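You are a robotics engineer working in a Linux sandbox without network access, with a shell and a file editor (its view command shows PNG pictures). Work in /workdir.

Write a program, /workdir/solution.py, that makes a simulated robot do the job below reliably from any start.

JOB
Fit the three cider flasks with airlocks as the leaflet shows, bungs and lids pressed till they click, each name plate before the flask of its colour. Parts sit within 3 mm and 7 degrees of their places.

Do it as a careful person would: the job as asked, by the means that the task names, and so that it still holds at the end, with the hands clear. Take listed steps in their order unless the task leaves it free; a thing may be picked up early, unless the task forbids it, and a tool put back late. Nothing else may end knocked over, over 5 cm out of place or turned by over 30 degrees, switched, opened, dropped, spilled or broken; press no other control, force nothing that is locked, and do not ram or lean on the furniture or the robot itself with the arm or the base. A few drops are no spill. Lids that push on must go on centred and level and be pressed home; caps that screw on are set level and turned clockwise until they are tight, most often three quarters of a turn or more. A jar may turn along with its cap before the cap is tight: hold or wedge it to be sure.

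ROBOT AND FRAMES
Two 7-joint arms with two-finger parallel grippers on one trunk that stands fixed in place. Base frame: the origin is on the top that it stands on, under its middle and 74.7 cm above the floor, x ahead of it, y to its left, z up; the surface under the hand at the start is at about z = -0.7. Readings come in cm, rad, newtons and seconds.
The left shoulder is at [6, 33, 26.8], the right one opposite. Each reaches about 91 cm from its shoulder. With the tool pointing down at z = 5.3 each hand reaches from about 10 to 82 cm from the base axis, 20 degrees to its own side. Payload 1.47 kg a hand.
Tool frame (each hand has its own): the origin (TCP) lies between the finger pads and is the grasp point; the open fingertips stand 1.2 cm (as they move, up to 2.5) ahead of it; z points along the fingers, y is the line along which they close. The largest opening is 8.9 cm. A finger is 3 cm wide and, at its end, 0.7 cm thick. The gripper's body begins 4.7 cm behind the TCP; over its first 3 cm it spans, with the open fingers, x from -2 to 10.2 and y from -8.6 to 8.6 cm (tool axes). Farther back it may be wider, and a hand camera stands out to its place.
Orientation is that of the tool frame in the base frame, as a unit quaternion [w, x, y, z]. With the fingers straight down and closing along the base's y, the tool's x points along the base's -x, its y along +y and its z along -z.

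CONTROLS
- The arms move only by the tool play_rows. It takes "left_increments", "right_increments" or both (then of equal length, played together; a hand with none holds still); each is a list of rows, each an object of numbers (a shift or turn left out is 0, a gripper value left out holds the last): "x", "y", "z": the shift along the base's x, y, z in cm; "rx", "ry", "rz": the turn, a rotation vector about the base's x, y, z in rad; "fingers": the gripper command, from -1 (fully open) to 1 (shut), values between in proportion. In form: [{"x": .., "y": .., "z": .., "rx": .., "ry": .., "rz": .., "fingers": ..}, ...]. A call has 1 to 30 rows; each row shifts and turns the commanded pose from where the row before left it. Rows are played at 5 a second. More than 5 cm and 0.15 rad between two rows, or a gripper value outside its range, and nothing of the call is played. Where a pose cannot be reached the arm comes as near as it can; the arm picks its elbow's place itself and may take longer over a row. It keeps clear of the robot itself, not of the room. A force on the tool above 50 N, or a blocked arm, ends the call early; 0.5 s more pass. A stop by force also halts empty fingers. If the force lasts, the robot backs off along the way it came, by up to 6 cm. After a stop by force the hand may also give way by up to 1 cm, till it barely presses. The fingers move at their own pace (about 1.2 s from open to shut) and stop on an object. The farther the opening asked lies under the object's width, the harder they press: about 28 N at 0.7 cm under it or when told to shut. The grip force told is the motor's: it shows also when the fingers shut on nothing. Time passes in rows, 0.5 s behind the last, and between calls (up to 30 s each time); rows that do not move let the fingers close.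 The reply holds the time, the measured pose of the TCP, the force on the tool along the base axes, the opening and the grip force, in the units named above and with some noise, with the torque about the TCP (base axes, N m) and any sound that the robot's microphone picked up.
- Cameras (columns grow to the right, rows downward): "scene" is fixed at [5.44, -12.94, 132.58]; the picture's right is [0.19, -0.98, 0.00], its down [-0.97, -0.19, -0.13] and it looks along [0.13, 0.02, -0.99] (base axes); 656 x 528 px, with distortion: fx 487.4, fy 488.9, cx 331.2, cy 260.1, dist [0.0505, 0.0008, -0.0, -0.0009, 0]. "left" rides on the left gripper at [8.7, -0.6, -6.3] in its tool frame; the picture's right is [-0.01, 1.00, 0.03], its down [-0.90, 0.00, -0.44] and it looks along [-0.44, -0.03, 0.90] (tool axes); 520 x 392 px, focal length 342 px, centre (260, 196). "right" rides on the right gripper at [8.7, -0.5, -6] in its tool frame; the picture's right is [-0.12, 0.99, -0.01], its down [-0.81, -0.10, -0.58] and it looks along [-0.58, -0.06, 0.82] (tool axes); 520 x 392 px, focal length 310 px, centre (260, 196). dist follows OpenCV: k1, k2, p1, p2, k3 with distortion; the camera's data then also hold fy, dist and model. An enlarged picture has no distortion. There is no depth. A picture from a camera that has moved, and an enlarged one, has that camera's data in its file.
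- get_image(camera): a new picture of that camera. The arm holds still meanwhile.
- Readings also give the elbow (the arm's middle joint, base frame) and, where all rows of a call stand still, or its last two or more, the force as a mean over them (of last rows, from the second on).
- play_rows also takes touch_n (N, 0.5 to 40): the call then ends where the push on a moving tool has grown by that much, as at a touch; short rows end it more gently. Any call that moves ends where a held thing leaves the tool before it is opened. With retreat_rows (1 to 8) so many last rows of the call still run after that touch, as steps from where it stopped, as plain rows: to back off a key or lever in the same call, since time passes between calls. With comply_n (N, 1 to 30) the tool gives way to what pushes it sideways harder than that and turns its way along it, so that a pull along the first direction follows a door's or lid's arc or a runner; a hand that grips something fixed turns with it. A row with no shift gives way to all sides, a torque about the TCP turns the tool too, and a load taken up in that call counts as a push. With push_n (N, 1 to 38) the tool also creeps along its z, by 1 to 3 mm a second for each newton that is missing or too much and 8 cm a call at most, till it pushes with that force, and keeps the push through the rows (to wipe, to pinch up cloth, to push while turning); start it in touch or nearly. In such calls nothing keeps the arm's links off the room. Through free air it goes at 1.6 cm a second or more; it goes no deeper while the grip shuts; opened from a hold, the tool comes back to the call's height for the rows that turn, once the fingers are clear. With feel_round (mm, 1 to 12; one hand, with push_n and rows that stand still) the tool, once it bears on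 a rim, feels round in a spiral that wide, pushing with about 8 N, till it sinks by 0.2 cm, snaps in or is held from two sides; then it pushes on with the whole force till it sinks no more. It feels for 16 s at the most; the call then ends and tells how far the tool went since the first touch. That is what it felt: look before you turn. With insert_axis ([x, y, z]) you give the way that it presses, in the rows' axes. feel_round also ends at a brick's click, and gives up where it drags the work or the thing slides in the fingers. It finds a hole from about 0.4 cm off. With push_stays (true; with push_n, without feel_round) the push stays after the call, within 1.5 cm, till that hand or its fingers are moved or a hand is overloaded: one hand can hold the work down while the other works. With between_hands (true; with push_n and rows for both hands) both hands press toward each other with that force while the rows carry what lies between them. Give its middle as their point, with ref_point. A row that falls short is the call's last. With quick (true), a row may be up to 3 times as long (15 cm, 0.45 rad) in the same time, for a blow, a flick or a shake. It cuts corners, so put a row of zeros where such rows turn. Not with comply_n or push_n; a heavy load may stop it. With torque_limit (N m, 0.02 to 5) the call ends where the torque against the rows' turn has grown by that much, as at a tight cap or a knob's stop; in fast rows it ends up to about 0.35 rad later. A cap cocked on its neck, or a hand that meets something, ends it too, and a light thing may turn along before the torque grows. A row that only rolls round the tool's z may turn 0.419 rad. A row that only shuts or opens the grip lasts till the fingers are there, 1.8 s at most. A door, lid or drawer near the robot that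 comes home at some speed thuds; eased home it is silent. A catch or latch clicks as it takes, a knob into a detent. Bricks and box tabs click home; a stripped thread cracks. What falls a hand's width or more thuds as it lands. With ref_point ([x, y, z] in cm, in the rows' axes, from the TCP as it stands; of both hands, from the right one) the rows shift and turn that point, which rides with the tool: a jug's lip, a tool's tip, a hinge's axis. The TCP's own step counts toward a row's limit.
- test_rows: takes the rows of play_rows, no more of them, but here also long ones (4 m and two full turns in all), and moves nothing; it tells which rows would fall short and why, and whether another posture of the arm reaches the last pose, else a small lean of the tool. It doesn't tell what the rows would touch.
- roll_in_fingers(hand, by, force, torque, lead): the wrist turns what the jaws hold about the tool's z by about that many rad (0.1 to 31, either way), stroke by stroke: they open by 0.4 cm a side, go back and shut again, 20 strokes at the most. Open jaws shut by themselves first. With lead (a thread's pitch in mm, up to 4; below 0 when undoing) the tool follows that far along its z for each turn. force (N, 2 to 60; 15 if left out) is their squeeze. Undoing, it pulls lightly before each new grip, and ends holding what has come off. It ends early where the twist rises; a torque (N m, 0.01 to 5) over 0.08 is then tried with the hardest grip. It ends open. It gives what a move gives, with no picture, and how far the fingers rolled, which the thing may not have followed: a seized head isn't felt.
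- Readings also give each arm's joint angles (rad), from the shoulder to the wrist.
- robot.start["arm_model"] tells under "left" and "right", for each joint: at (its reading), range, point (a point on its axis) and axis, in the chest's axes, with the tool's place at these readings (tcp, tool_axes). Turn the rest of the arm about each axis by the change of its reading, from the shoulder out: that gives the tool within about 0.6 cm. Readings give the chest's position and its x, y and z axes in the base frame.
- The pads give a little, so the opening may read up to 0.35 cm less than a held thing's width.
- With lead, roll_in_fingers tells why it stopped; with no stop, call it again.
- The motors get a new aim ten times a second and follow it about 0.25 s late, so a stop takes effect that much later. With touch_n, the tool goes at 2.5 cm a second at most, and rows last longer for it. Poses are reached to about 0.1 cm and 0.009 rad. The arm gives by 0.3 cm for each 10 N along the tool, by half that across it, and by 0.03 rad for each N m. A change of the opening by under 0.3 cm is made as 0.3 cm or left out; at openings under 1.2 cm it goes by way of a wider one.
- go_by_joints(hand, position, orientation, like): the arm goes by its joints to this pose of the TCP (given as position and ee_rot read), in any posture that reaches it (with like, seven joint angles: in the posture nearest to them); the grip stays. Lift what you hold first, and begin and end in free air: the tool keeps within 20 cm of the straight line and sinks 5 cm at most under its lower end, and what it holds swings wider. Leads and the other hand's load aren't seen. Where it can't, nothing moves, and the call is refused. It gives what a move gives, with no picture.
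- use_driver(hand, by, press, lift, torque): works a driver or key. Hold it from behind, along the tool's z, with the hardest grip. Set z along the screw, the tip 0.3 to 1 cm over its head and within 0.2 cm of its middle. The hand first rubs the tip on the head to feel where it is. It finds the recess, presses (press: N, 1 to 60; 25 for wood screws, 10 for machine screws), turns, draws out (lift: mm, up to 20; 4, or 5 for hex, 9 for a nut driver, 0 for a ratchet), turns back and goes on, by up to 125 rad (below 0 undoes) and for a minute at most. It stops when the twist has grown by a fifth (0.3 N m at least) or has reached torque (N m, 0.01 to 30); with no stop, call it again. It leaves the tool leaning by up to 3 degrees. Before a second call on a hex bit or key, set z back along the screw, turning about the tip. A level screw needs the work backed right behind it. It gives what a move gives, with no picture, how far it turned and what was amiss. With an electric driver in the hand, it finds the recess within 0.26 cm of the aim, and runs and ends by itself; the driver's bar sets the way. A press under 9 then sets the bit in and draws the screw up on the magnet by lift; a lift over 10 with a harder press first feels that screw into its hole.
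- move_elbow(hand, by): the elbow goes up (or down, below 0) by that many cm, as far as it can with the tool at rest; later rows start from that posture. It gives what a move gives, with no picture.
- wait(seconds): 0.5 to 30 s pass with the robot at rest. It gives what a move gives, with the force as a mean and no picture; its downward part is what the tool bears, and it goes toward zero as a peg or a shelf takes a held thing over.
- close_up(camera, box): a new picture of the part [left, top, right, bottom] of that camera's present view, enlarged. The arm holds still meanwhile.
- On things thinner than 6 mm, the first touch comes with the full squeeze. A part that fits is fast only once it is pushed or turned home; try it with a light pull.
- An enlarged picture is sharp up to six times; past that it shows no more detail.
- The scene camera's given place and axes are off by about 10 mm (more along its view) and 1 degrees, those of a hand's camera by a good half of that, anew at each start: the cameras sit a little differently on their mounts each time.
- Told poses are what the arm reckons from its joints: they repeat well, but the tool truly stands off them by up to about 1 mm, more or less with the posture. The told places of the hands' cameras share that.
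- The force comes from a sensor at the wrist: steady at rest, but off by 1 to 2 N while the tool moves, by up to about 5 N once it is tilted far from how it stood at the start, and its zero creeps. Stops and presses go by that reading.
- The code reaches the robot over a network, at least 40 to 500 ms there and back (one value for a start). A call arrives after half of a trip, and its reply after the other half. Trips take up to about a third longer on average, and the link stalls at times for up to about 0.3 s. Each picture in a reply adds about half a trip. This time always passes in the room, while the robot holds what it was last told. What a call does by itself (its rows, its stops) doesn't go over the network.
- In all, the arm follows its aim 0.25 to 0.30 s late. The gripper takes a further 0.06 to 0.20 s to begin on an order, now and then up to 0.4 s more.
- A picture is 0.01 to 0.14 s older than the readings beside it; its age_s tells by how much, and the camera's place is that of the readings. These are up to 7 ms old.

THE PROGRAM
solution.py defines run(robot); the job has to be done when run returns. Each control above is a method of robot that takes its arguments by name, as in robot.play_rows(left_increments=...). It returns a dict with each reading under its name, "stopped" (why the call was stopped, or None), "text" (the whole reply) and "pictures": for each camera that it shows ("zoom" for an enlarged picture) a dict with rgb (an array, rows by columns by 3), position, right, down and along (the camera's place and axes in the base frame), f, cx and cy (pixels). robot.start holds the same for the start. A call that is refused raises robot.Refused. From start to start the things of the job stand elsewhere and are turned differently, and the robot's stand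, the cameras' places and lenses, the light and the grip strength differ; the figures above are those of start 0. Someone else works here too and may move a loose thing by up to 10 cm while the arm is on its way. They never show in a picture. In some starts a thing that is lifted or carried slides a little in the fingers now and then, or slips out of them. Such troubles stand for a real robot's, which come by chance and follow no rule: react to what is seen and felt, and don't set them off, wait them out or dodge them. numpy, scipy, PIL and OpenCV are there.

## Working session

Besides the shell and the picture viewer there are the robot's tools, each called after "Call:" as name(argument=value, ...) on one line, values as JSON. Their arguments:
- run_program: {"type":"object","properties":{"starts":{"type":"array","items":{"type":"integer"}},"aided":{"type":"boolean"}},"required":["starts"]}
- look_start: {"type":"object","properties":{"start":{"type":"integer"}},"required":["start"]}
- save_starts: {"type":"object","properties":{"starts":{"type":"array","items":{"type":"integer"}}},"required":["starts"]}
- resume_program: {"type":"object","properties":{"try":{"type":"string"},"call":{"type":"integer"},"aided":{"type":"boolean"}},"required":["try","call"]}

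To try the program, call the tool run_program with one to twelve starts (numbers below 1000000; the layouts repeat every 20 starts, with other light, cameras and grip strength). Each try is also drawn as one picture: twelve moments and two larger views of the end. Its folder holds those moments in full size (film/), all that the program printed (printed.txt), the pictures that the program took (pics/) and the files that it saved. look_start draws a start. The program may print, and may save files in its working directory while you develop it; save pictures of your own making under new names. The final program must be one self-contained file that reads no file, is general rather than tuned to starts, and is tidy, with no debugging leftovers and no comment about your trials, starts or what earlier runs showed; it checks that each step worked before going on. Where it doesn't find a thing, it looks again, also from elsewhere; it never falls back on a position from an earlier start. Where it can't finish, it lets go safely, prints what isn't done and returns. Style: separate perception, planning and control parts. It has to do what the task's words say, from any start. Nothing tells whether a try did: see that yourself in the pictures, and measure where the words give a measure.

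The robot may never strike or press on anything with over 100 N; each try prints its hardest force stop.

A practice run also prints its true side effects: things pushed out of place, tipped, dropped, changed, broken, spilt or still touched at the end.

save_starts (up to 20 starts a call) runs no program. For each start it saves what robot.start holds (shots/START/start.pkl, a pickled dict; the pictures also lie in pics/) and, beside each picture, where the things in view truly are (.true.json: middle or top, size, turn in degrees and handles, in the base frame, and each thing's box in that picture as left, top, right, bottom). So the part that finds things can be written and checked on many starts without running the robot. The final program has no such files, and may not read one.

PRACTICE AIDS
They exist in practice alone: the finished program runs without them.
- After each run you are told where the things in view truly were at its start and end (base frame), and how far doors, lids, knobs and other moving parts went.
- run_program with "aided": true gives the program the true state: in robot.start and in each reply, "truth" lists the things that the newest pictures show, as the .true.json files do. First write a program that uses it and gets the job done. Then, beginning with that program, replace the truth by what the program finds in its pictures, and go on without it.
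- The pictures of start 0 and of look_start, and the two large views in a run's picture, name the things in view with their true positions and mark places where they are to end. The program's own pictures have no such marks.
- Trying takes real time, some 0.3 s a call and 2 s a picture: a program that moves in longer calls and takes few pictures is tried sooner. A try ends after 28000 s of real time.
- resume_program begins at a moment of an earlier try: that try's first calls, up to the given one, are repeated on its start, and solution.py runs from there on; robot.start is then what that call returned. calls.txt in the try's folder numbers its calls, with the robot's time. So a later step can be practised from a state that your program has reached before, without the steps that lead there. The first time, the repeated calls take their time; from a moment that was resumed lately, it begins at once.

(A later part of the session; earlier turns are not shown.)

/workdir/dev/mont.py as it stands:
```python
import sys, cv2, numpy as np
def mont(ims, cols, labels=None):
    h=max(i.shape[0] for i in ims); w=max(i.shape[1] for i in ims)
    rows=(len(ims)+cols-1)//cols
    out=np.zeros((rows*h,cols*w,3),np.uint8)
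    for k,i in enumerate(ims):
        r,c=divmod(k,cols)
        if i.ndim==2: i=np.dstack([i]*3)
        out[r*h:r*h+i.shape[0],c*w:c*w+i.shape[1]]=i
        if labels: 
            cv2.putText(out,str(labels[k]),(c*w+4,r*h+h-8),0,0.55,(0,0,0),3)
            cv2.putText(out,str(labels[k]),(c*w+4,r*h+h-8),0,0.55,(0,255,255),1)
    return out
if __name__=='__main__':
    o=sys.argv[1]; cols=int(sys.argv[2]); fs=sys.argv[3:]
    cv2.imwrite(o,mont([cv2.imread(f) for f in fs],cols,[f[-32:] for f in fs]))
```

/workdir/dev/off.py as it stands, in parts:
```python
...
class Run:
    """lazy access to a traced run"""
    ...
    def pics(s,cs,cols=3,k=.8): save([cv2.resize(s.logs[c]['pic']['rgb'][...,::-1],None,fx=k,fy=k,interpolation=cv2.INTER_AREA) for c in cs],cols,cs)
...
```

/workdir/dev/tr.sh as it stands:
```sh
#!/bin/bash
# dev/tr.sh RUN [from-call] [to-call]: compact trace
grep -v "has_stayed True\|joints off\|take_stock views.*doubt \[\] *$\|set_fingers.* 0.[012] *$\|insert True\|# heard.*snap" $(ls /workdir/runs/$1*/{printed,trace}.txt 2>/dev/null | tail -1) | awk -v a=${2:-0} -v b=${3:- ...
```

```bash
cd /workdir; cat src/10_models.py
```

```text
# ======================================================================================
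# Models: the things of the job, at their nominal size
# ======================================================================================


def line(start, end, spacing=1.0):
    """Samples of a straight edge, each a point and a tangent."""
    start, end = np.asarray(start, float), np.asarray(end, float)
    count = int(np.clip(round(length(end - start) / spacing), 1, 24))
    points = start + (np.arange(count)[:, None] + 0.5) / count * (end - start)
    return np.hstack([points, np.tile(unit(end - start), (count, 1))])


def circle(diameter, z, x=0.0, y=0.0, spacing=0.4):
    angles = full_circle(int(np.clip(round(np.pi * diameter / spacing), 8, 36)))
    points = level_direction(angles) * diameter / 2 + (x, y, z)
    return np.hstack([points, level_direction(angles + np.pi / 2)])


def rectangle(xs, ys, z, spacing=1.0):
    corners = [(xs[i], ys[j], z) for i, j in ((0, 0), (1, 0), (1, 1), (0, 1), (0, 0))]
    return np.vstack([line(a, b, spacing) for a, b in zip(corners, corners[1:])])


def carried_edges(pose, edges):
    return np.hstack([carried(pose, edges[:, :3]), edges[:, 3:] @ pose[:3, :3].T])


def covered_aside(body, eye, edges, gaps):
    """For each gap and edge, whether the eye sees the body at that distance on both sides of the edge."""
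    rays = edges[:, :3] - eye
    aside = np.multiply.outer(np.outer(gaps, (-1, 1)), unit(np.cross(edges[:, 3:], rays)))
    probes = eye + 5 * (rays + aside).reshape(-1, 3)
    return body.hides(eye, probes, 0.0).reshape(len(gaps), 2, -1).all(axis=1)


@dataclass(eq=False)
class Solid:
    """A box, or a drum along its own z; its outline is sampled if it has a spacing."""

    frame: np.ndarray
    half: np.ndarray
    is_round: bool
    spacing: float

    @cached_property
    def inward(self):
        return inverse(self.frame)

    @cached_property
    def corners(self):
        if self.is_round:
            ring = level_direction(full_circle(16))
            signs = np.vstack([ring - Z, ring + Z])
        else:
            signs = np.array(list(itertools.product((-1, 1), repeat=3)))
        return carried(self.frame, signs * self.half)

    @cached_property
    def core(self):
        """Points all through a box, or along the axis of a drum."""
        grid = np.mgrid[-1:1:5j, -1:1:5j, -1:1:5j].reshape(3, -1).T * (Z if self.is_round else 1)
        return carried(self.frame, np.unique(grid, axis=0) * self.half)

    @cached_property
    def creases(self):
        x, y, z = self.half
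        if self.is_round:
            return [circle(2 * x, level, spacing=self.spacing) for level in (-z, z)]
        faces = [rectangle((-x, x), (-y, y), level, self.spacing) for level in (-z, z)]
        return faces + [line((a, b, -z), (a, b, z), self.spacing) for a in (-x, x) for b in (-y, y)]

    def outline(self, eye):
        """The creases, and for a drum the two flanks, that bound the solid as an eye sees it."""
        edges = list(self.creases)
        if self.is_round:
            x, y, _ = carried(self.inward, eye)
            radius, _, z = self.half
            aside = np.arccos(radius / max(np.hypot(x, y), radius))
            for foot in radius * level_direction(np.arctan2(y, x) + np.array([-aside, aside])):
                edges.append(line(foot - z * Z, foot + z * Z, self.spacing))
        edges = carried_edges(self.frame, np.vstack(edges))
        return edges[~covered_aside(self, eye, edges, [0.005])[0]]

    def distance(self, points):
        local = carried(self.inward, points)
        beyond = np.abs(local) - self.half
        if self.is_round:
            beyond = beyond[:, 1:]
            beyond[:, 0] = length(local[:, :2]) - self.half[0]
        return length(np.maximum(beyond, 0)) + np.minimum(beyond.max(axis=1), 0)

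    def hides(self, eye, points, grown):
        """Whether the solid, grown by a margin, lies between an eye and each point."""
        eye = carried(self.inward, eye)
        rays = carried(self.inward, points) - eye + 1e-9
        half = self.half + grown
        first, second = (-half - eye) / rays, (half - eye) / rays
        enter, leave = np.minimum(first, second), np.maximum(first, second)
        if self.is_round:
            square = length(rays[:, :2]) ** 2
            nearest = -(rays[:, :2] @ eye[:2]) / square
            chord = nearest ** 2 - (eye[:2] @ eye[:2] - half[0] ** 2) / square
            chord = np.sign(chord) * np.sqrt(np.abs(chord))
            enter[:, 0], leave[:, 0] = nearest - chord, nearest + chord
        return np.maximum(enter.max(axis=1), 0) < np.minimum(leave.min(axis=1), 1)


def box(xs, ys, zs, spacing=0.0, frame=np.eye(4)):
    limits = np.array([xs, ys, zs], float)
    return Solid(frame @ shifted(limits.mean(axis=1)), np.ptp(limits, axis=1) / 2, False, spacing)


def drum(diameter, zs, x=0.0, y=0.0, spacing=0.0):
    half = np.array([diameter, diameter, zs[1] - zs[0]]) / 2
    return Solid(shifted((x, y, np.mean(zs))), half, True, spacing)


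def around(middle, size):
    return middle - size / 2, middle + size / 2


@dataclass(eq=False)
class Shape:
    """A union of solids with marks, which are further edges on its surface."""

    name: str
    solids: list
    marks: list = field(default_factory=list)

    @cached_property
    def corners(self):
        return np.vstack([solid.corners for solid in self.solids])

    @cached_property
    def middle(self):
        return (self.corners.min(axis=0) + self.corners.max(axis=0)) / 2

    @cached_property
    def radius(self):
        return length(self.corners - self.middle).max()

    def carried(self, frame):
        """The shape moved, or stretched, by a matrix."""
        return Shape(self.name, [replace(solid, frame=frame @ solid.frame) for solid in self.solids],
                     [carried_edges(frame, mark) for mark in self.marks])

    def hides(self, eye, points, grown):
        return np.any([solid.hides(eye, points, grown) for solid in self.solids], axis=0)

    def edges(self, eye, gap):
        """The outlines and marks that an eye sees, but for those that run less than a gap inside the silhouette."""
        edges = np.vstack([solid.outline(eye) for solid in self.solids if solid.spacing] + self.marks)
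        edges = edges[~self.hides(eye, edges[:, :3], -0.01)]
        inside, well_inside = covered_aside(self, eye, edges, [0.005, gap])
        return edges[~inside | well_inside]


@dataclass(eq=False)
class Thing:
    """A shape at a pose and a size."""

    shape: Shape
    pose: np.ndarray
    scale: float = 1.0

    @property
    def middle(self):
        return self.to_world(self.shape.middle)

    @property
    def radius(self):
        return self.shape.radius * self.scale

    @property
    def corners(self):
        return self.to_world(self.shape.corners)

    def to_world(self, points):
        return carried(self.pose, np.multiply(points, self.scale))

    def to_local(self, points):
        return (points - self.pose[:3, 3]) @ self.pose[:3, :3] / self.scale

    def distance(self, points):
        local = self.to_local(points)
        return self.scale * np.min([solid.distance(local) for solid in self.shape.solids], axis=0)

    def hides(self, eye, points, grown=0.0):
        return self.shape.hides(self.to_local(eye), self.to_local(points), grown)

    def edges(self, eye, gap=0.3):
        edges = self.shape.edges(self.to_local(eye), gap)
        return self.to_world(edges[:, :3]), edges[:, 3:] @ self.pose[:3, :3].T


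# The rack's origin is on the table under its middle; y points to its back.
FLASK_XS = (-12.5, 0.0, 12.5)
FLASK_Y = 2.85
FLASK_WIDTH = 10.2
SLOT_Y = -6.98
BOARD_TOP = 1.6
YOKE_TOP = 15.1
NECK_TOP = 17.7
LABEL_HEIGHT = 5.0

RACK = Shape(
    "rack",
    [box(around(0, 40.0), around(0, 17.5), (0, BOARD_TOP), 1.2),
     box(around(0, 40.0), around(FLASK_Y, 6.0), (14.25, YOKE_TOP), 1.0)]
    + [drum(1.3, (BOARD_TOP, 15.6), x, FLASK_Y) for x in (-19.0, 19.0)]
    + [drum(width, zs, x, FLASK_Y) for x in FLASK_XS for width, zs in (
        (FLASK_WIDTH, (BOARD_TOP, 10.0)), (9.2, (10.0, 11.5)), (7.2, (11.5, 13.0)), (4.3, (13.0, NECK_TOP)))]
    + [box(around(x, 2.3), around(y, 2.3), (0, 0.3)) for x in (-21.15, 21.15) for y in (-2.75, 4.15)],
    [rectangle(around(x, 4.9), around(SLOT_Y, 0.9), BOARD_TOP, 0.4) for x in FLASK_XS]
    + [circle(4.3, NECK_TOP, x, FLASK_Y, 1.0) for x in FLASK_XS])

BLOCK_SLOTS = (-7.8, 0.0, 7.8)
BLOCK_FLOOR = 0.6
BLOCK = Shape("slotted block", [box(around(0, 21.88), around(0, 5.2), (0, 1.62), 1.0)])
REST = Shape("airlock rest", [box(around(0, 18.87), around(0, 5.63), (0, 2.8), 1.0)],
             [circle(1.2, 2.8, x) for x in (-6.6, 0.0, 6.6)])
LEAFLET = Shape("leaflet", [box(around(0, 43.0), (0, 0.2), (0, 31.1), 2.0, turned(X, -0.507)),
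                            box(around(0, 40.0), (8.0, 19.7), (0, 13.0)),
                            box(around(0, 40.0), (14.0, 17.0), (0, 24.0))])

# The rack is screwed to a bench that stands against a wall; both have their origin under the rack's middle.
BENCH = Shape("bench", [box(around(0, 140.0), (-38.2, 49.8), (-0.1, 0), 3.0)])
WALL = Shape("wall", [box(around(0, 600), (48.8, 150), (-100, 200))])


@dataclass
class Grip:
    """A place where the fingers can hold a part."""

    width: float
    low: float  # how near to the part's foot the fingers reach
    cost: float = 0.0
    spin: float = 0.0  # from the part's y to the line along which they close
    aside: float = 0.0  # how far they stop short of its middle
    most_lean: float = np.pi  # of the tool against the part's axis


@dataclass(eq=False, kw_only=True)
class Kind(Shape):
    """A kind of part. Its origin is in the middle of its foot."""

    tint: tuple  # redness, yellowness and brightness against the table, as logarithms of ratios
    tint_spread: tuple
    seat: tuple  # y and z of its place in the rack
    depth: float  # how far it goes into, or over, what takes it
    grips: list
    squeeze: float  # how far the fingers are told to close beyond its width
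    press: float  # the force with which it is pressed home
    tilts: tuple  # at which it can lie once it has fallen over, in degrees; it is laid down at the first
    is_round: bool = True
    clicks: bool = False
    let_go: float = 0.0  # how far above its place the fingers leave it

    @cached_property
    def height(self):
        """The height of its broad part."""
        return self.corners[length(self.corners[:, :2]) > 1, 2].max()


PLATES = [Kind(f"{colour} name plate",
               [box(around(0, 4.81), around(0, 0.83), (0.27, 4.6), 0.3),
                box(around(0, 4.47), around(0, 0.5), (0, 0.27), 0.3)],
               tint=tint, tint_spread=(0.19, 0.2, 0.6), seat=(SLOT_Y, 0.5), depth=1.1,
               grips=[Grip(0.8, 2.4), Grip(0.8, 2.4, 0.15, aside=1.4), Grip(4.81, 2.9, 0.2, spin=np.pi / 2)],
               squeeze=1.2, press=8, tilts=(90,), is_round=False)
          for colour, tint in (("red", (0.95, 0.15, -0.3)), ("yellow", (0.18, 0.95, 0.0)),
                               ("green", (-0.38, 0.48, -0.3)))]
NAME_HEIGHT = 2.85  # a plate bears its name on both faces
BUNG = Kind("bung",
            [drum(4.1, (1.46, 2.9), spacing=0.35), drum(3.82, (2.9, 3.03), spacing=0.35),
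             drum(2.93, (0.55, 1.46), spacing=0.35), drum(2.7, (0, 0.55), spacing=0.35)],
            [circle(1.42, 3.03), circle(1.42, 0.0), circle(3.82, 3.03, spacing=0.7)],
            tint=(0.73, 0.5, -0.2), tint_spread=(0.17, 0.2, 0.6),
            seat=(FLASK_Y, 16.26), depth=1.45, grips=[Grip(4.05, 1.85)],
            squeeze=1.5, press=40, tilts=(90, 65, 180), clicks=True)
CUP = Kind("cup",
           [drum(4.2, (2.86, 7.42), spacing=0.35), drum(0.92, (0, 2.86), spacing=0.35), drum(1.0, (7.42, 7.84))],
           [circle(3.69, 7.42), circle(0.67, 7.84)],
           tint=(0.0, 0.045, -0.3), tint_spread=(0.05, 0.065, 1.1),
           seat=(FLASK_Y, 16.66), depth=2.6, grips=[Grip(4.15, 4.3), Grip(4.15, 5.8, 0.6)],
           squeeze=0.8, press=12, tilts=(90, 164))
BELL = Kind("bell", [drum(2.485, (0, 3.39), spacing=0.25), drum(2.18, (3.39, 3.6))],
            [circle(1.9, 0.0), circle(2.18, 3.6, spacing=0.2)],
            tint=(-0.38, -0.43, -0.3), tint_spread=(0.17, 0.2, 0.6),
            seat=(FLASK_Y, 21.16), depth=3.3, grips=[Grip(2.47, 2.5), Grip(2.47, 3.15, 0.25, most_lean=0.0)],
            squeeze=0.7, press=0, tilts=(90, 180), let_go=0.7)
# A lid is let go before it bears on the cup: a held one jolts the cup, and the bell in it then slides aside.
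LID = Kind("lid",
           [drum(4.84, (0, 1.24), spacing=0.4), drum(3.97, (1.24, 2.34), spacing=0.4), drum(3.67, (2.34, 2.49))],
           [circle(4.4, 0.0), circle(3.67, 2.49)],
           tint=(0.07, 0.06, -1.1), tint_spread=(0.09, 0.11, 0.4),
           seat=(FLASK_Y, 23.28), depth=0.8, grips=[Grip(4.3, 1.4), Grip(4.9, 0.3, 0.5)],
           squeeze=1.5, press=40, tilts=(107, 180), clicks=True, let_go=0.6)
AIRLOCK = [BUNG, CUP, BELL, LID]
KINDS = PLATES + AIRLOCK
FURNITURE = [LEAFLET, BLOCK, REST]
```

```bash
cd /workdir; sed -n 280,324p src/40_control.py; cd dev; ./tr.sh 062_start241 50 200 | cut -c1-200 | head -120
```

```text
            if plates := match_plates(views, world):
                self.search(list(views), FURNITURE)
                self.feel_bench(views)
                return plates
        raise Setback("the colours of the flasks can't be told apart")

    def search(self, views, furniture=()):
        """Looks over the bench until all parts, and any furniture asked for, are found or no place is left.

        It begins with two looks at each place where something has lately gone missing.
        """
        def looks_at(place, radius=6):
            return sum(length(place - spot) < radius for spot in tried)

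        world, known, tried = self.world, list(self.world.loose), []
        losses, self.losses_searched = world.losses[self.losses_searched:], len(world.losses)
        for count in range(MOST_LOOKS + 1):
            targets = [loss for loss in losses if looks_at(loss, 12) < 2]
            if not targets or count == MOST_LOOKS:
                doubtful = take_stock(world, views) if views else []
                world.admit([thing for thing in doubtful if thing.shape in KINDS and looks_at(thing.middle) > 2])
                wants_parts = any(map(world.missing, KINDS))
                unsure = [thing.middle for thing in doubtful
                          if world.missing(thing.shape) and looks_at(thing.middle) <= 2 * (thing.shape in KINDS)]
                unseen = least_seen(views, world, 2.5 if wants_parts else 1.0, tried, losses)
                targets = unsure + unseen if count % 3 < 2 else unseen + unsure
                if count == MOST_LOOKS or not (targets and any(map(world.missing, [*KINDS, *furniture]))):
                    break
            tried.append(targets[0])
            away = unit((targets[0] - world.rack.middle) * (1, 1, 0))
            views += self.look_at(targets[0], Z + 0.2 * away + 0.3 * level_direction(2.4 * count), 46)
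        world.admit(doubtful)
        for plate in world.parts(*PLATES):
            if plate not in known and stands_free(plate, world):
                self.read_name(plate)
        self.driver.withdraw()

    def read_name(self, plate):
        """Looks at both faces of a plate that stands free, to tell on which of its edges."""
        views = [view for side in (1, -1) for view in self.look_at(plate.middle, Z + side * plate.pose[:3, 1], 46)]
        if views := best_views(plate, views, self.world):
            seen, _ = best_fit([plate], views, self.world.screens(), sliding(0.4, 0.1))
            plate.pose = name_upright(seen, views).pose


 50 132 set_fingers 3.23 -> 4.43 27.8 
 57 144 find_held moved [-0.68 -0.22 0.71] 7.6deg err[-0.17 -0.16 -0.27]/0 
 57 144 rack_offset [-0.27 0.1 0.] 
 59 145 find_held moved [0. -0. 0.] 0.2deg err[-0.26 -0.17 -0.25]/8 
 59 145 rack_offset [-0.21 -0.02 0.] 
 62 149 sink 4.0 -> 0.59 c0 
 63 151 sink 8.0 -> 0.59 c0 
 65 169 sink 8 -> -0.02 c0 
 69 173 rack_offset [-0.28 -0.11 0.] 
 69 173 find_seated [0.92 -0.16 -0.27]/12 err[-0.52 1.13 0.53]/90 
Setback: the yellow is not home.
 70 175 ==== left yellow@[42.98 30.03 1.63]/12 w4.4 tilt 12->15 seat True 
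 74 181 follow_up yellow@[43.2 29.08 1.63]/12 err[-0.3 0.18 0.53]/90 s0.63 l0.48
 76 185 has_stayed False 
Setback: the yellow has been moved.
 80 193 look_at [43.2 29.08 1.33] 
 82 197 look_at [43.2 29.08 1.33] 
 83 201 ==== None 
 85 204 look_at [43.46 28.88 1.33] 
 87 208 look_at [43.46 28.88 1.33] 
 88 212 ==== left yellow@[43.43 28.92 1.2]/90 w4.4 tilt 15->15 seat False 
 92 219 follow_up yellow@[43.34 28.85 1.2]/90 err[-0.16 -0.05 0.1]/90 s0.98 l0.69
 # stop 97 stopped in row 2 (left hand): the held thing left the tool
Setback: the fingers have not closed on the yellow.
 103 236 look_at [43.34 28.85 1.33] 
 105 239 look_at [43.34 28.85 1.33] 
 106 243 ==== None 
 108 246 look_at [44.02 28.98 1.33] 
 110 250 look_at [44.02 28.98 1.33] 
 111 255 ==== None 
 113 258 look_at [44.01 28.95 1.33] 
 115 262 look_at [44.01 28.95 1.33] 
 117 268 look_at [43.58 29.63 2.55] 
 119 273 look_at [43.58 29.63 2.55] 
 120 277 ==== left red@[26.03 6.64 2.05]/0 w4.4 tilt 0->0 seat True 
 125 286 follow_up red@[26.22 6.53 2.05]/0 err[0.12 -0.07 0.15]/0 s0.66 l0.48
 130 296 set_fingers 3.23 -> 4.43 27.9 
 137 307 find_held moved [0.11 -0.28 0.12] 0.2deg err[-0.29 -0.04 0.03]/0 
 137 307 rack_offset [-0.14 0. 0.] 
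 140 311 sink 4.0 -> 0.91 c0 
 141 313 sink 8.0 -> 0.89 c0 
 # stop 142 stopped in row 10 (left hand): it sank and bears again, or is held from two sides
 143 317 sink 8 -> 0.00 c0 
 147 321 rack_offset [-0.07 0.02 0.] 
 147 321 find_seated [0.01 0. 0.]/0 err[-0.14 -0.05 0.11]/0 
 148 324 ==== right green@[19.51 3.45 2.05]/0 w4.4 tilt 0->0 seat True 
 153 333 follow_up green@[19.63 3.34 2.05]/0 err[0.03 -0.16 0.15]/0 s0.67 l0.54
 158 342 set_fingers 3.23 -> 4.43 27.9 
 165 352 find_held moved [0.06 0.01 0.06] 0.2deg err[0.02 -0.1 0.08]/0 
 165 352 rack_offset [0.06 -0.12 0.] 
 168 357 sink 4.0 -> -0.02 c0 
 169 359 sink 8 -> 0.00 c0 
 173 363 rack_offset [0.01 -0.12 0.] 
 173 363 find_seated [0.03 0.01 0.]/0 err[-0.01 -0.07 0.11]/0 
 174 366 ==== left yellow@[43.55 29.64 2.55]/86 w4.2 tilt 42->42 seat False 
 # refused go_by_joints it found no way there; nothing moved
 184 394 follow_up yellow@[44.23 29.06 1.06]/82 err[0.13 0.16 -0.04]/90 s1.00 l0.72
Setback: the yellow does not lie as it was seen.
 185 399 ==== None 
 188 404 look_at [44.23 29.06 1.33] 
 190 407 look_at [44.23 29.06 1.33] 
 191 412 ==== None 
 193 416 look_at [44.04 28.95 1.33] 
 195 420 look_at [44.04 28.95 1.33] 
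 196 424 ==== left bung@[82.39 24.86 0.72]/0 w3.7 tilt 15->15 seat True 
```

```bash
cd /workdir/dev; cat off.py | head -150; cat cc.py; ./tr.sh 062_start241 30 57 | cut -c1-200
```

```text
import sys,pickle,time,glob,re; sys.path.insert(0,'/workdir/dev')
from lib import *
import lib
from mont import mont
np.set_printoptions(suppress=True,precision=2,linewidth=170)
def load(run,sel=None):
    L=pickle.load(open(run+'/log.pkl','rb')); A={s:Arm(s,L['start']) for s in('left','right')}; V=[]; T={}
    for i,l in enumerate(L['log']):
        if sel is not None and i not in sel: continue
        for a in A.values(): a.read(l['state'])
        a=A[l['cam']]; o=A['left' if l['cam']=='right' else 'right']
        v=View(l['pic'],a,np.vstack([MAST,a.link_spheres(a.posture),o.spheres(o.posture)])); v.tag=l['tag']; v.truth=l.get('truth'); v.state=l['state']; V.append(v)
        for t in l.get('truth') or []: T[t['name'],tuple(np.round(t['centre'][:2]))]=t
    return A,V,list(T.values())
def draw(v,things,screens=(),k=1,mask=False):
    im=cv2.resize(v.rgb[...,::-1].astype(np.uint8),None,fx=k,fy=k,interpolation=cv2.INTER_CUBIC if k>1 else cv2.INTER_AREA)
    if mask: cv2.drawContours(im,cv2.findContours(cv2.resize(np.uint8(np.isfinite(v.robot_distance)),None,fx=k,fy=k),1,1)[0],-1,(255,255,0),1)
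    for t in things:
        if t is None: continue
        if not any(s.spacing for s in t.shape.solids): P=t.to_world(np.linspace((-100,0,0),(100,0,0),200))
        else: P,_=t.edges(v.eye)
        P=P[v.shows(P,[s for s in screens if s is not t])]
        for u in (v.project(P)+.5)*k-.5: cv2.circle(im,tuple(np.int32(u*16).tolist()),12 if k>1 else 8,(255,0,255),-1,cv2.LINE_AA,4)
    return im
def crop(v,t,things,size=200,screens=()):
    c=v.project(t.middle); r=max(12,1.35*t.radius*v.focal/length(t.middle-v.eye)); k=size/2/r
    M=np.array([[k,0,size/2-k*c[0]],[0,k,size/2-k*c[1]]]); im=cv2.warpAffine(v.rgb[...,::-1].astype(np.uint8),M,(size,size),flags=cv2.INTER_CUBIC)
    for t in things:
        P,_=t.edges(v.eye); P=P[v.shows(P,[s for s in (*screens,v.fingers) if s.shape is not t.shape])]
        for u in v.project(P)@M[:,:2].T+M[:,2]: cv2.circle(im,tuple(np.int32(u*16).tolist()),10,(255,0,255),-1,cv2.LINE_AA,4)
    return im
def err(a): s,t=difference(np.eye(4),a.mount_error); return np.r_[s,np.degrees(t)]
def yaw(t): return np.degrees(np.arctan2(t.pose[1,0],t.pose[0,0]))
def save(ims,cols,labels=None,f='a'): cv2.imwrite(f'/workdir/tmp/{f}.jpg',mont(ims,cols,labels))
NAMES={'airlock cup':CUP,'airlock bell':BELL,'rubber bung':BUNG,'airlock lid':LID,'red name plate':PLATES[0],'yellow name plate':PLATES[1],'green name plate':PLATES[2],'slotted block':BLOCK,'airlock rest':REST}
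SCALES={0:1.065,1:.923,2:.981,3:.959,4:1.013,5:1.032,6:.933,7:.928,8:.959,9:1.076,10:.928,11:1.004,12:.946,13:1.047,14:1.0,15:1.043,16:1.0,17:.975,18:.969,19:1.004}
def true_things(T,s):
    out=[]
    for t in T:
        if t['name'] in NAMES and t['tilt']<3:
            out.append(Thing(NAMES[t['name']],shifted((*t['centre'][:2],t['foot_top_z'][0]))@turned(Z,np.radians(t['yaw'])),s))
    return out
def surveys(): return sorted(glob.glob('/workdir/runs/01[234]_*'),key=lambda r:int(r.split('start')[-1])%20)
def thing_of(t,s,table):
    n=t['name']; Y_=turned(Z,np.radians(t['yaw']))
    if n=='leaflet': return Thing(LEAFLET,shifted((*t['centre'][:2],table))@Y_@shifted((0,-t['size'][1]/2,0)),t['size'][0]/43)
    sh=NAMES[n]
    return Thing(sh,shifted(t['centre'])@Y_@turned(X,np.radians(t['tilt']))@shifted(-s*sh.middle),s)
def true_world(n,run=None):
    A,V,T=load(run or surveys()[n]); P,s,E=pickle.load(open('/workdir/data/racks.pkl','rb'))[n]
    for k in A: A[k].mount_error=E[k]
    w=World(Thing(RACK,P,s)); w.fixtures=[Thing(WALL,P),Thing(MAST_FOOT,np.eye(4))]+[Thing(ARM_FOOT,shifted((*a.shoulder[:2],0))) for a in A.values()]
    dz=w.table-np.median([t['foot_top_z'][0] for t in T if 'plate' not in t['name']])
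    for t in T:
        th=thing_of(t,s,w.table-dz); th.pose=shifted(dz*Z)@th.pose; w.loose.append(th)
    return w,A,V
def tilt(g): return int(round(np.degrees(np.arccos(np.clip(-g.pose[2,2],-1,1))*(1 if g.pose[2,0]<0 else -1))))
SH={s.name:s for s in (RACK,BLOCK,REST,LEAFLET,ARM_FOOT,WALL,*KINDS)}
def full_world(n):
    """true world, completed by found furniture and the found direction of lying cups"""
    w,A,V=true_world(n)
    for name,P,s in pickle.load(open(f'/workdir/data/found{n}.pkl','rb')):
        t=Thing(SH[name],P,s)
        if t.shape not in KINDS and w.missing(t.shape) and (n,t.shape)!=(14,REST): w.loose.append(t)
        for p in w.parts(CUP):
            if t.shape is CUP and not is_upright(p) and length(p.middle-t.middle)<1.5 and p.pose[:3,2]@P[:3,2]<0: p.pose=shifted(p.middle)@turned(Z,np.pi)@shifted(-p.middle)@p.pose
    for a in A.values(): a.parking=parking(w,a)
    return w,A,V
SH[MAST_FOOT.name]=MAST_FOOT
def replay(run,call):
    """world as last dumped before a call, the arms, and the views by call number"""
    run=glob.glob(f'/workdir/runs/{run}*')[0]; L=pickle.load(open(run+'/log.pkl','rb')); A,V,_=load(run); W=L['worlds']; D=W[max([k for k in W if k<=call] or [min(W)])]
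    mk=lambda t:Thing(SH[t[0]],t[1],t[2]); w=World(mk(D['rack'])); w.loose=[mk(t) for t in D['loose']]
    w.fixtures=[Thing(ARM_FOOT,shifted((*a.shoulder[:2],0))) for a in A.values()]+[Thing(MAST_FOOT,np.eye(4)),Thing(WALL,w.rack.pose)]
    for n,i in D['fitted']: w.fitted[SH[n],i]=w.seat(SH[n],i)
    st=[c[2] for c in L['calls'][:call] if 'left_position' in c[2]][-1]
    for k,a in A.items(): a.mount_error=D['mount'][k]; a.parking=parking(w,a); a.read(st)
    return w,A,{int(v.tag[1:]):v for v in V},L
def calls(L,a,b):
    for i in range(a,b+1):
        n,k,r=L['calls'][i-1]
        if n=='get_image' or isinstance(r,str): print(i,n,r if isinstance(r,str) else ''); continue
        h=k.get('hand') or ('left' if 'left_increments' in k else 'right'); rows=k.get(h+'_increments',[])
        print(i,n[:4],h[0],len(rows),np.array([sum(x.get(c,0) for x in rows) for c in 'xyz']),{a:b for a,b in k.items() if a in('touch_n','push_n')},'t',r['t'],r[h+'_position'],'F',r[h+'_force'],'w',r[h+'_gripper_width'],r[h+'_gripper_force'],(r['stopped'] or '')[:90],r.get('heard',''))
def tl(p): return int(round(np.degrees(np.arccos(p.pose[2,2].clip(-1,1)))))
class Run:
    """lazy access to a traced run"""
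    def __init__(s,run):
        s.dir=glob.glob(f'/workdir/runs/{run}*')[0]; s.L=L=pickle.load(open(s.dir+'/log.pkl','rb')); s.txt=open((glob.glob(s.dir+'/trace.txt')+[s.dir+'/printed.txt'])[0]).read()
        s.A={k:Arm(k,L['start']) for k in('left','right')}; s.logs={int(l['tag'][1:]):l for l in L['log']}
        if L['calls'][0][0]!='old': balance_colours([s.view(c) for c in list(s.logs)[:10]])
    def world(s,call):
        W=s.L['worlds']; D=W[max([k for k in W if k<=call] or [min(W)])]; mk=lambda t:Thing(SH[t[0]],t[1],t[2]); w=World(mk(D['rack'])); w.loose=[mk(t) for t in D['loose']]
        w.fixtures=[Thing(ARM_FOOT,shifted((*a.shoulder[:2],0))) for a in s.A.values()]+[Thing(MAST_FOOT,np.eye(4)),Thing(WALL,w.rack.pose)]
        for n,i in D['fitted']: w.fitted[SH[n],i]=w.seat(SH[n],i)
        for k,a in s.A.items(): a.mount_error=D['mount'][k]
        return w
    def arms(s,call):
        w=s.world(call); st=[c[2] for c in s.L['calls'][:call] if 'left_position' in c[2]][-1]
        for a in s.A.values(): a.parking=parking(w,a); a.read(st)
        return list(s.A.values())
    def view(s,c):
        l=s.logs[c]
        for a in s.A.values(): a.read(l['state'])
        a=s.A[l['cam']]; o=s.A['left' if l['cam']=='right' else 'right']
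        v=View(l['pic'],a,np.vstack([MAST,a.link_spheres(a.posture),o.spheres(o.posture)])); v.truth=l.get('truth'); return v
    def pics(s,cs,cols=3,k=.8): save([cv2.resize(s.logs[c]['pic']['rgb'][...,::-1],None,fx=k,fy=k,interpolation=cv2.INTER_AREA) for c in cs],cols,cs)
    def lines(s,name): return [(int(m[1]),SH[m[2]],np.array(m[3].split(),float),int(m[4])) for m in re.finditer(rf'^ *(\d+) +\d+ {name} (.*?)@\[(.*?)\]/(\d+)',s.txt,re.M)]
from off import *
R=Run(sys.argv[1]); C=R.L['calls']
args=list(map(int,sys.argv[2:]))
for a,b in zip(args[::2],args[1::2]):
  for j in range(a-1,b):
    n,k,r=C[j]
    if not isinstance(r,dict): continue
    h='left' if ('left_increments' in k or k.get('hand')=='left' or k.get('camera')=='left') else 'right'
    if h+'_position' not in r: print(j+1,n); continue
    p=np.array(r[h+'_position'])
    T={t['name'].split()[-1]:t for t in r.get('truth') or [] if length((t['centre']-p)[:2])<3.5 and t['centre'][2]>12}
    rows=k.get(h+'_increments')
    s=''
    if rows: s=str([round(sum(x.get(key,0) for x in rows),2) for key in 'xyz'])+f' n{len(rows)} t{k.get("touch_n")}'
    print(j+1,n[:4],h[0],s,p,'F',r[h+'_force'],'w',r[h+'_gripper_width'],r.get('heard') or '',' '.join(f"{a}{t['centre']}/{t['tilt']}" for a,t in T.items()))
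  print()
 31 87 look_at [91.84 47.75 2.69] 
 31 87 take_stock views 13 missing [] doubt [] (3s)
 39 111 sink 6.0 -> 0.27 c0 
 41 115 calibrate [45.33 24.66 -0.67] 0.920 0.65 
 41 115 ==== left yellow@[12.93 0.43 2.05]/0 w4.4 tilt 22->23 seat True (2s)
 45 123 follow_up yellow@[13.49 -0.31 2.05]/0 err[0.39 -0.81 0.15]/0 s0.66 l0.30
 50 132 set_fingers 3.23 -> 4.43 27.8 
 57 144 find_held moved [-0.68 -0.22 0.71] 7.6deg err[-0.17 -0.16 -0.27]/0 
 57 144 rack_offset [-0.27 0.1 0.] 
```

```bash
cd /workdir/dev; python cc.py 062_start241 44 69; cat > t1.py <<'E'
from off import *
R=Run('062_start241')
print([c for c in R.logs if 40<c<80])
R.pics([c for c in R.logs if 40<c<77],3,1)
for c in [c for c in R.logs if 40<c<77]:
    for t in R.logs[c]['truth']:
        if 'yellow name' in t['name']: print(c,t['centre'],t['yaw'],t['tilt'],t['size'])
E
python t1.py
```

```text
44 play l [0.02, 0.05, -22.55] n8 tNone [14.24 -2.35 14.23] F [0.2, -1.2, -0.3] w 5.76  
45 get_image
46 play l [-0.65, 1.82, -6.97] n15 t4.0 [13.6  -0.58  7.32] F [0.5, -0.9, -0.2] w 5.76  
47 get_image
48 play l [-0.01, 0.05, -0.06] n1 t4.0 [13.63 -0.58  7.24] F [0.6, -1.2, -0.2] w 5.76  
49 play l [-0.04, 0.05, -1.88] n4 t4.0 [13.59 -0.43  5.38] F [0.3, -0.9, -0.2] w 5.76  
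50 play l [0, 0, 0] n2 tNone [13.6  -0.44  5.4 ] F [0.8, -1.2, 0.2] w 4.43  
51 play l [0.03, -0.14, 1.84] n1 tNone [13.61 -0.59  7.24] F [0.4, -1.0, -0.7] w 4.43  
52 play l [0.63, -1.76, 6.99] n3 tNone [14.25 -2.3  14.23] F [0.6, -0.9, -1.0] w 4.43  
53 play l [-0.04, -0.19, 22.6] n8 tNone [14.2  -2.48 36.77] F [0.2, -1.1, -0.6] w 4.43  plate[13.8, -1.6, 33.3]/0
54 go_b l  [40.6  32.76 36.79] F [0.1, -0.2, -0.2] w 4.43  plate[41.1, 31.8, 33.3]/0
55 play l [-0.05, -0.04, -22.62] n8 tNone [40.47 32.72 14.09] F [0.6, -0.2, -0.3] w 4.43  
56 play l [1.46, -2.33, -6.47] n3 tNone [41.98 30.39  7.68] F [0.1, -0.2, -0.1] w 4.43  
57 get_image
58 play l [-0.29, 0.48, 0.48] n2 tNone [41.69 30.85  8.19] F [0.3, -0.2, -0.5] w 4.43  
59 get_image
60 play l [0.07, -0.09, -0.02] n1 tNone [41.7  30.77  8.14] F [0.8, -0.2, 0.1] w 4.43  
61 play l [0.06, -0.01, -0.87] n3 t4.0 [41.75 30.8   7.27] F [0.3, -0.2, 0.2] w 4.43  
62 play l [0.0, 0.0, -2.3] n10 t4.0 [41.78 30.77  6.36] F [0.0, -0.4, 0.4] w 4.43  
63 play l [0.0, 0.0, -1.79] n8 t8.0 [41.83 30.77  6.36] F [0.2, -0.1, 0.6] w 4.43  
64 play l [0, 0, 0] n10 tNone [42.54 30.48  5.94] F [-0.5, -0.4, 4.2] w 4.43  
65 play l [0.0, 0.0, -1.2] n5 t8 [42.55 30.47  5.92] F [0.7, -0.2, 0.1] w 4.43  
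66 play l [0, 0, 0] n2 tNone [42.57 30.47  5.93] F [0.6, -0.4, 0.0] w 5.11  
67 play l [-0.87, 0.3, 2.21] n1 tNone [41.59 30.84  8.11] F [0.5, 0.0, -0.1] w 5.11  
68 play l [-1.12, 1.88, 5.98] n3 tNone [40.45 32.72 14.09] F [0.3, 0.1, -0.1] w 5.11  
69 get_image

[45, 47, 57, 59, 69, 74, 76]
45 [13.1, 0.5, 1.9] -155.0 0 [4.4, 0.7, 4.3]
47 [13.1, 0.5, 1.9] -155.0 0 [4.4, 0.7, 4.3]
57 [42.5, 29.5, 4.2] 31.0 0 [4.4, 0.7, 4.3]
59 [42.0, 30.4, 4.6] 31.0 8 [4.4, 0.7, 4.3]
69 [43.5, 28.9, 1.1] 33.0 90 [4.4, 0.7, 4.3]
74 [43.5, 28.9, 1.1] 33.0 90 [4.4, 0.7, 4.3]
76 [43.5, 28.9, 1.1] 33.0 90 [4.4, 0.7, 4.3]
```

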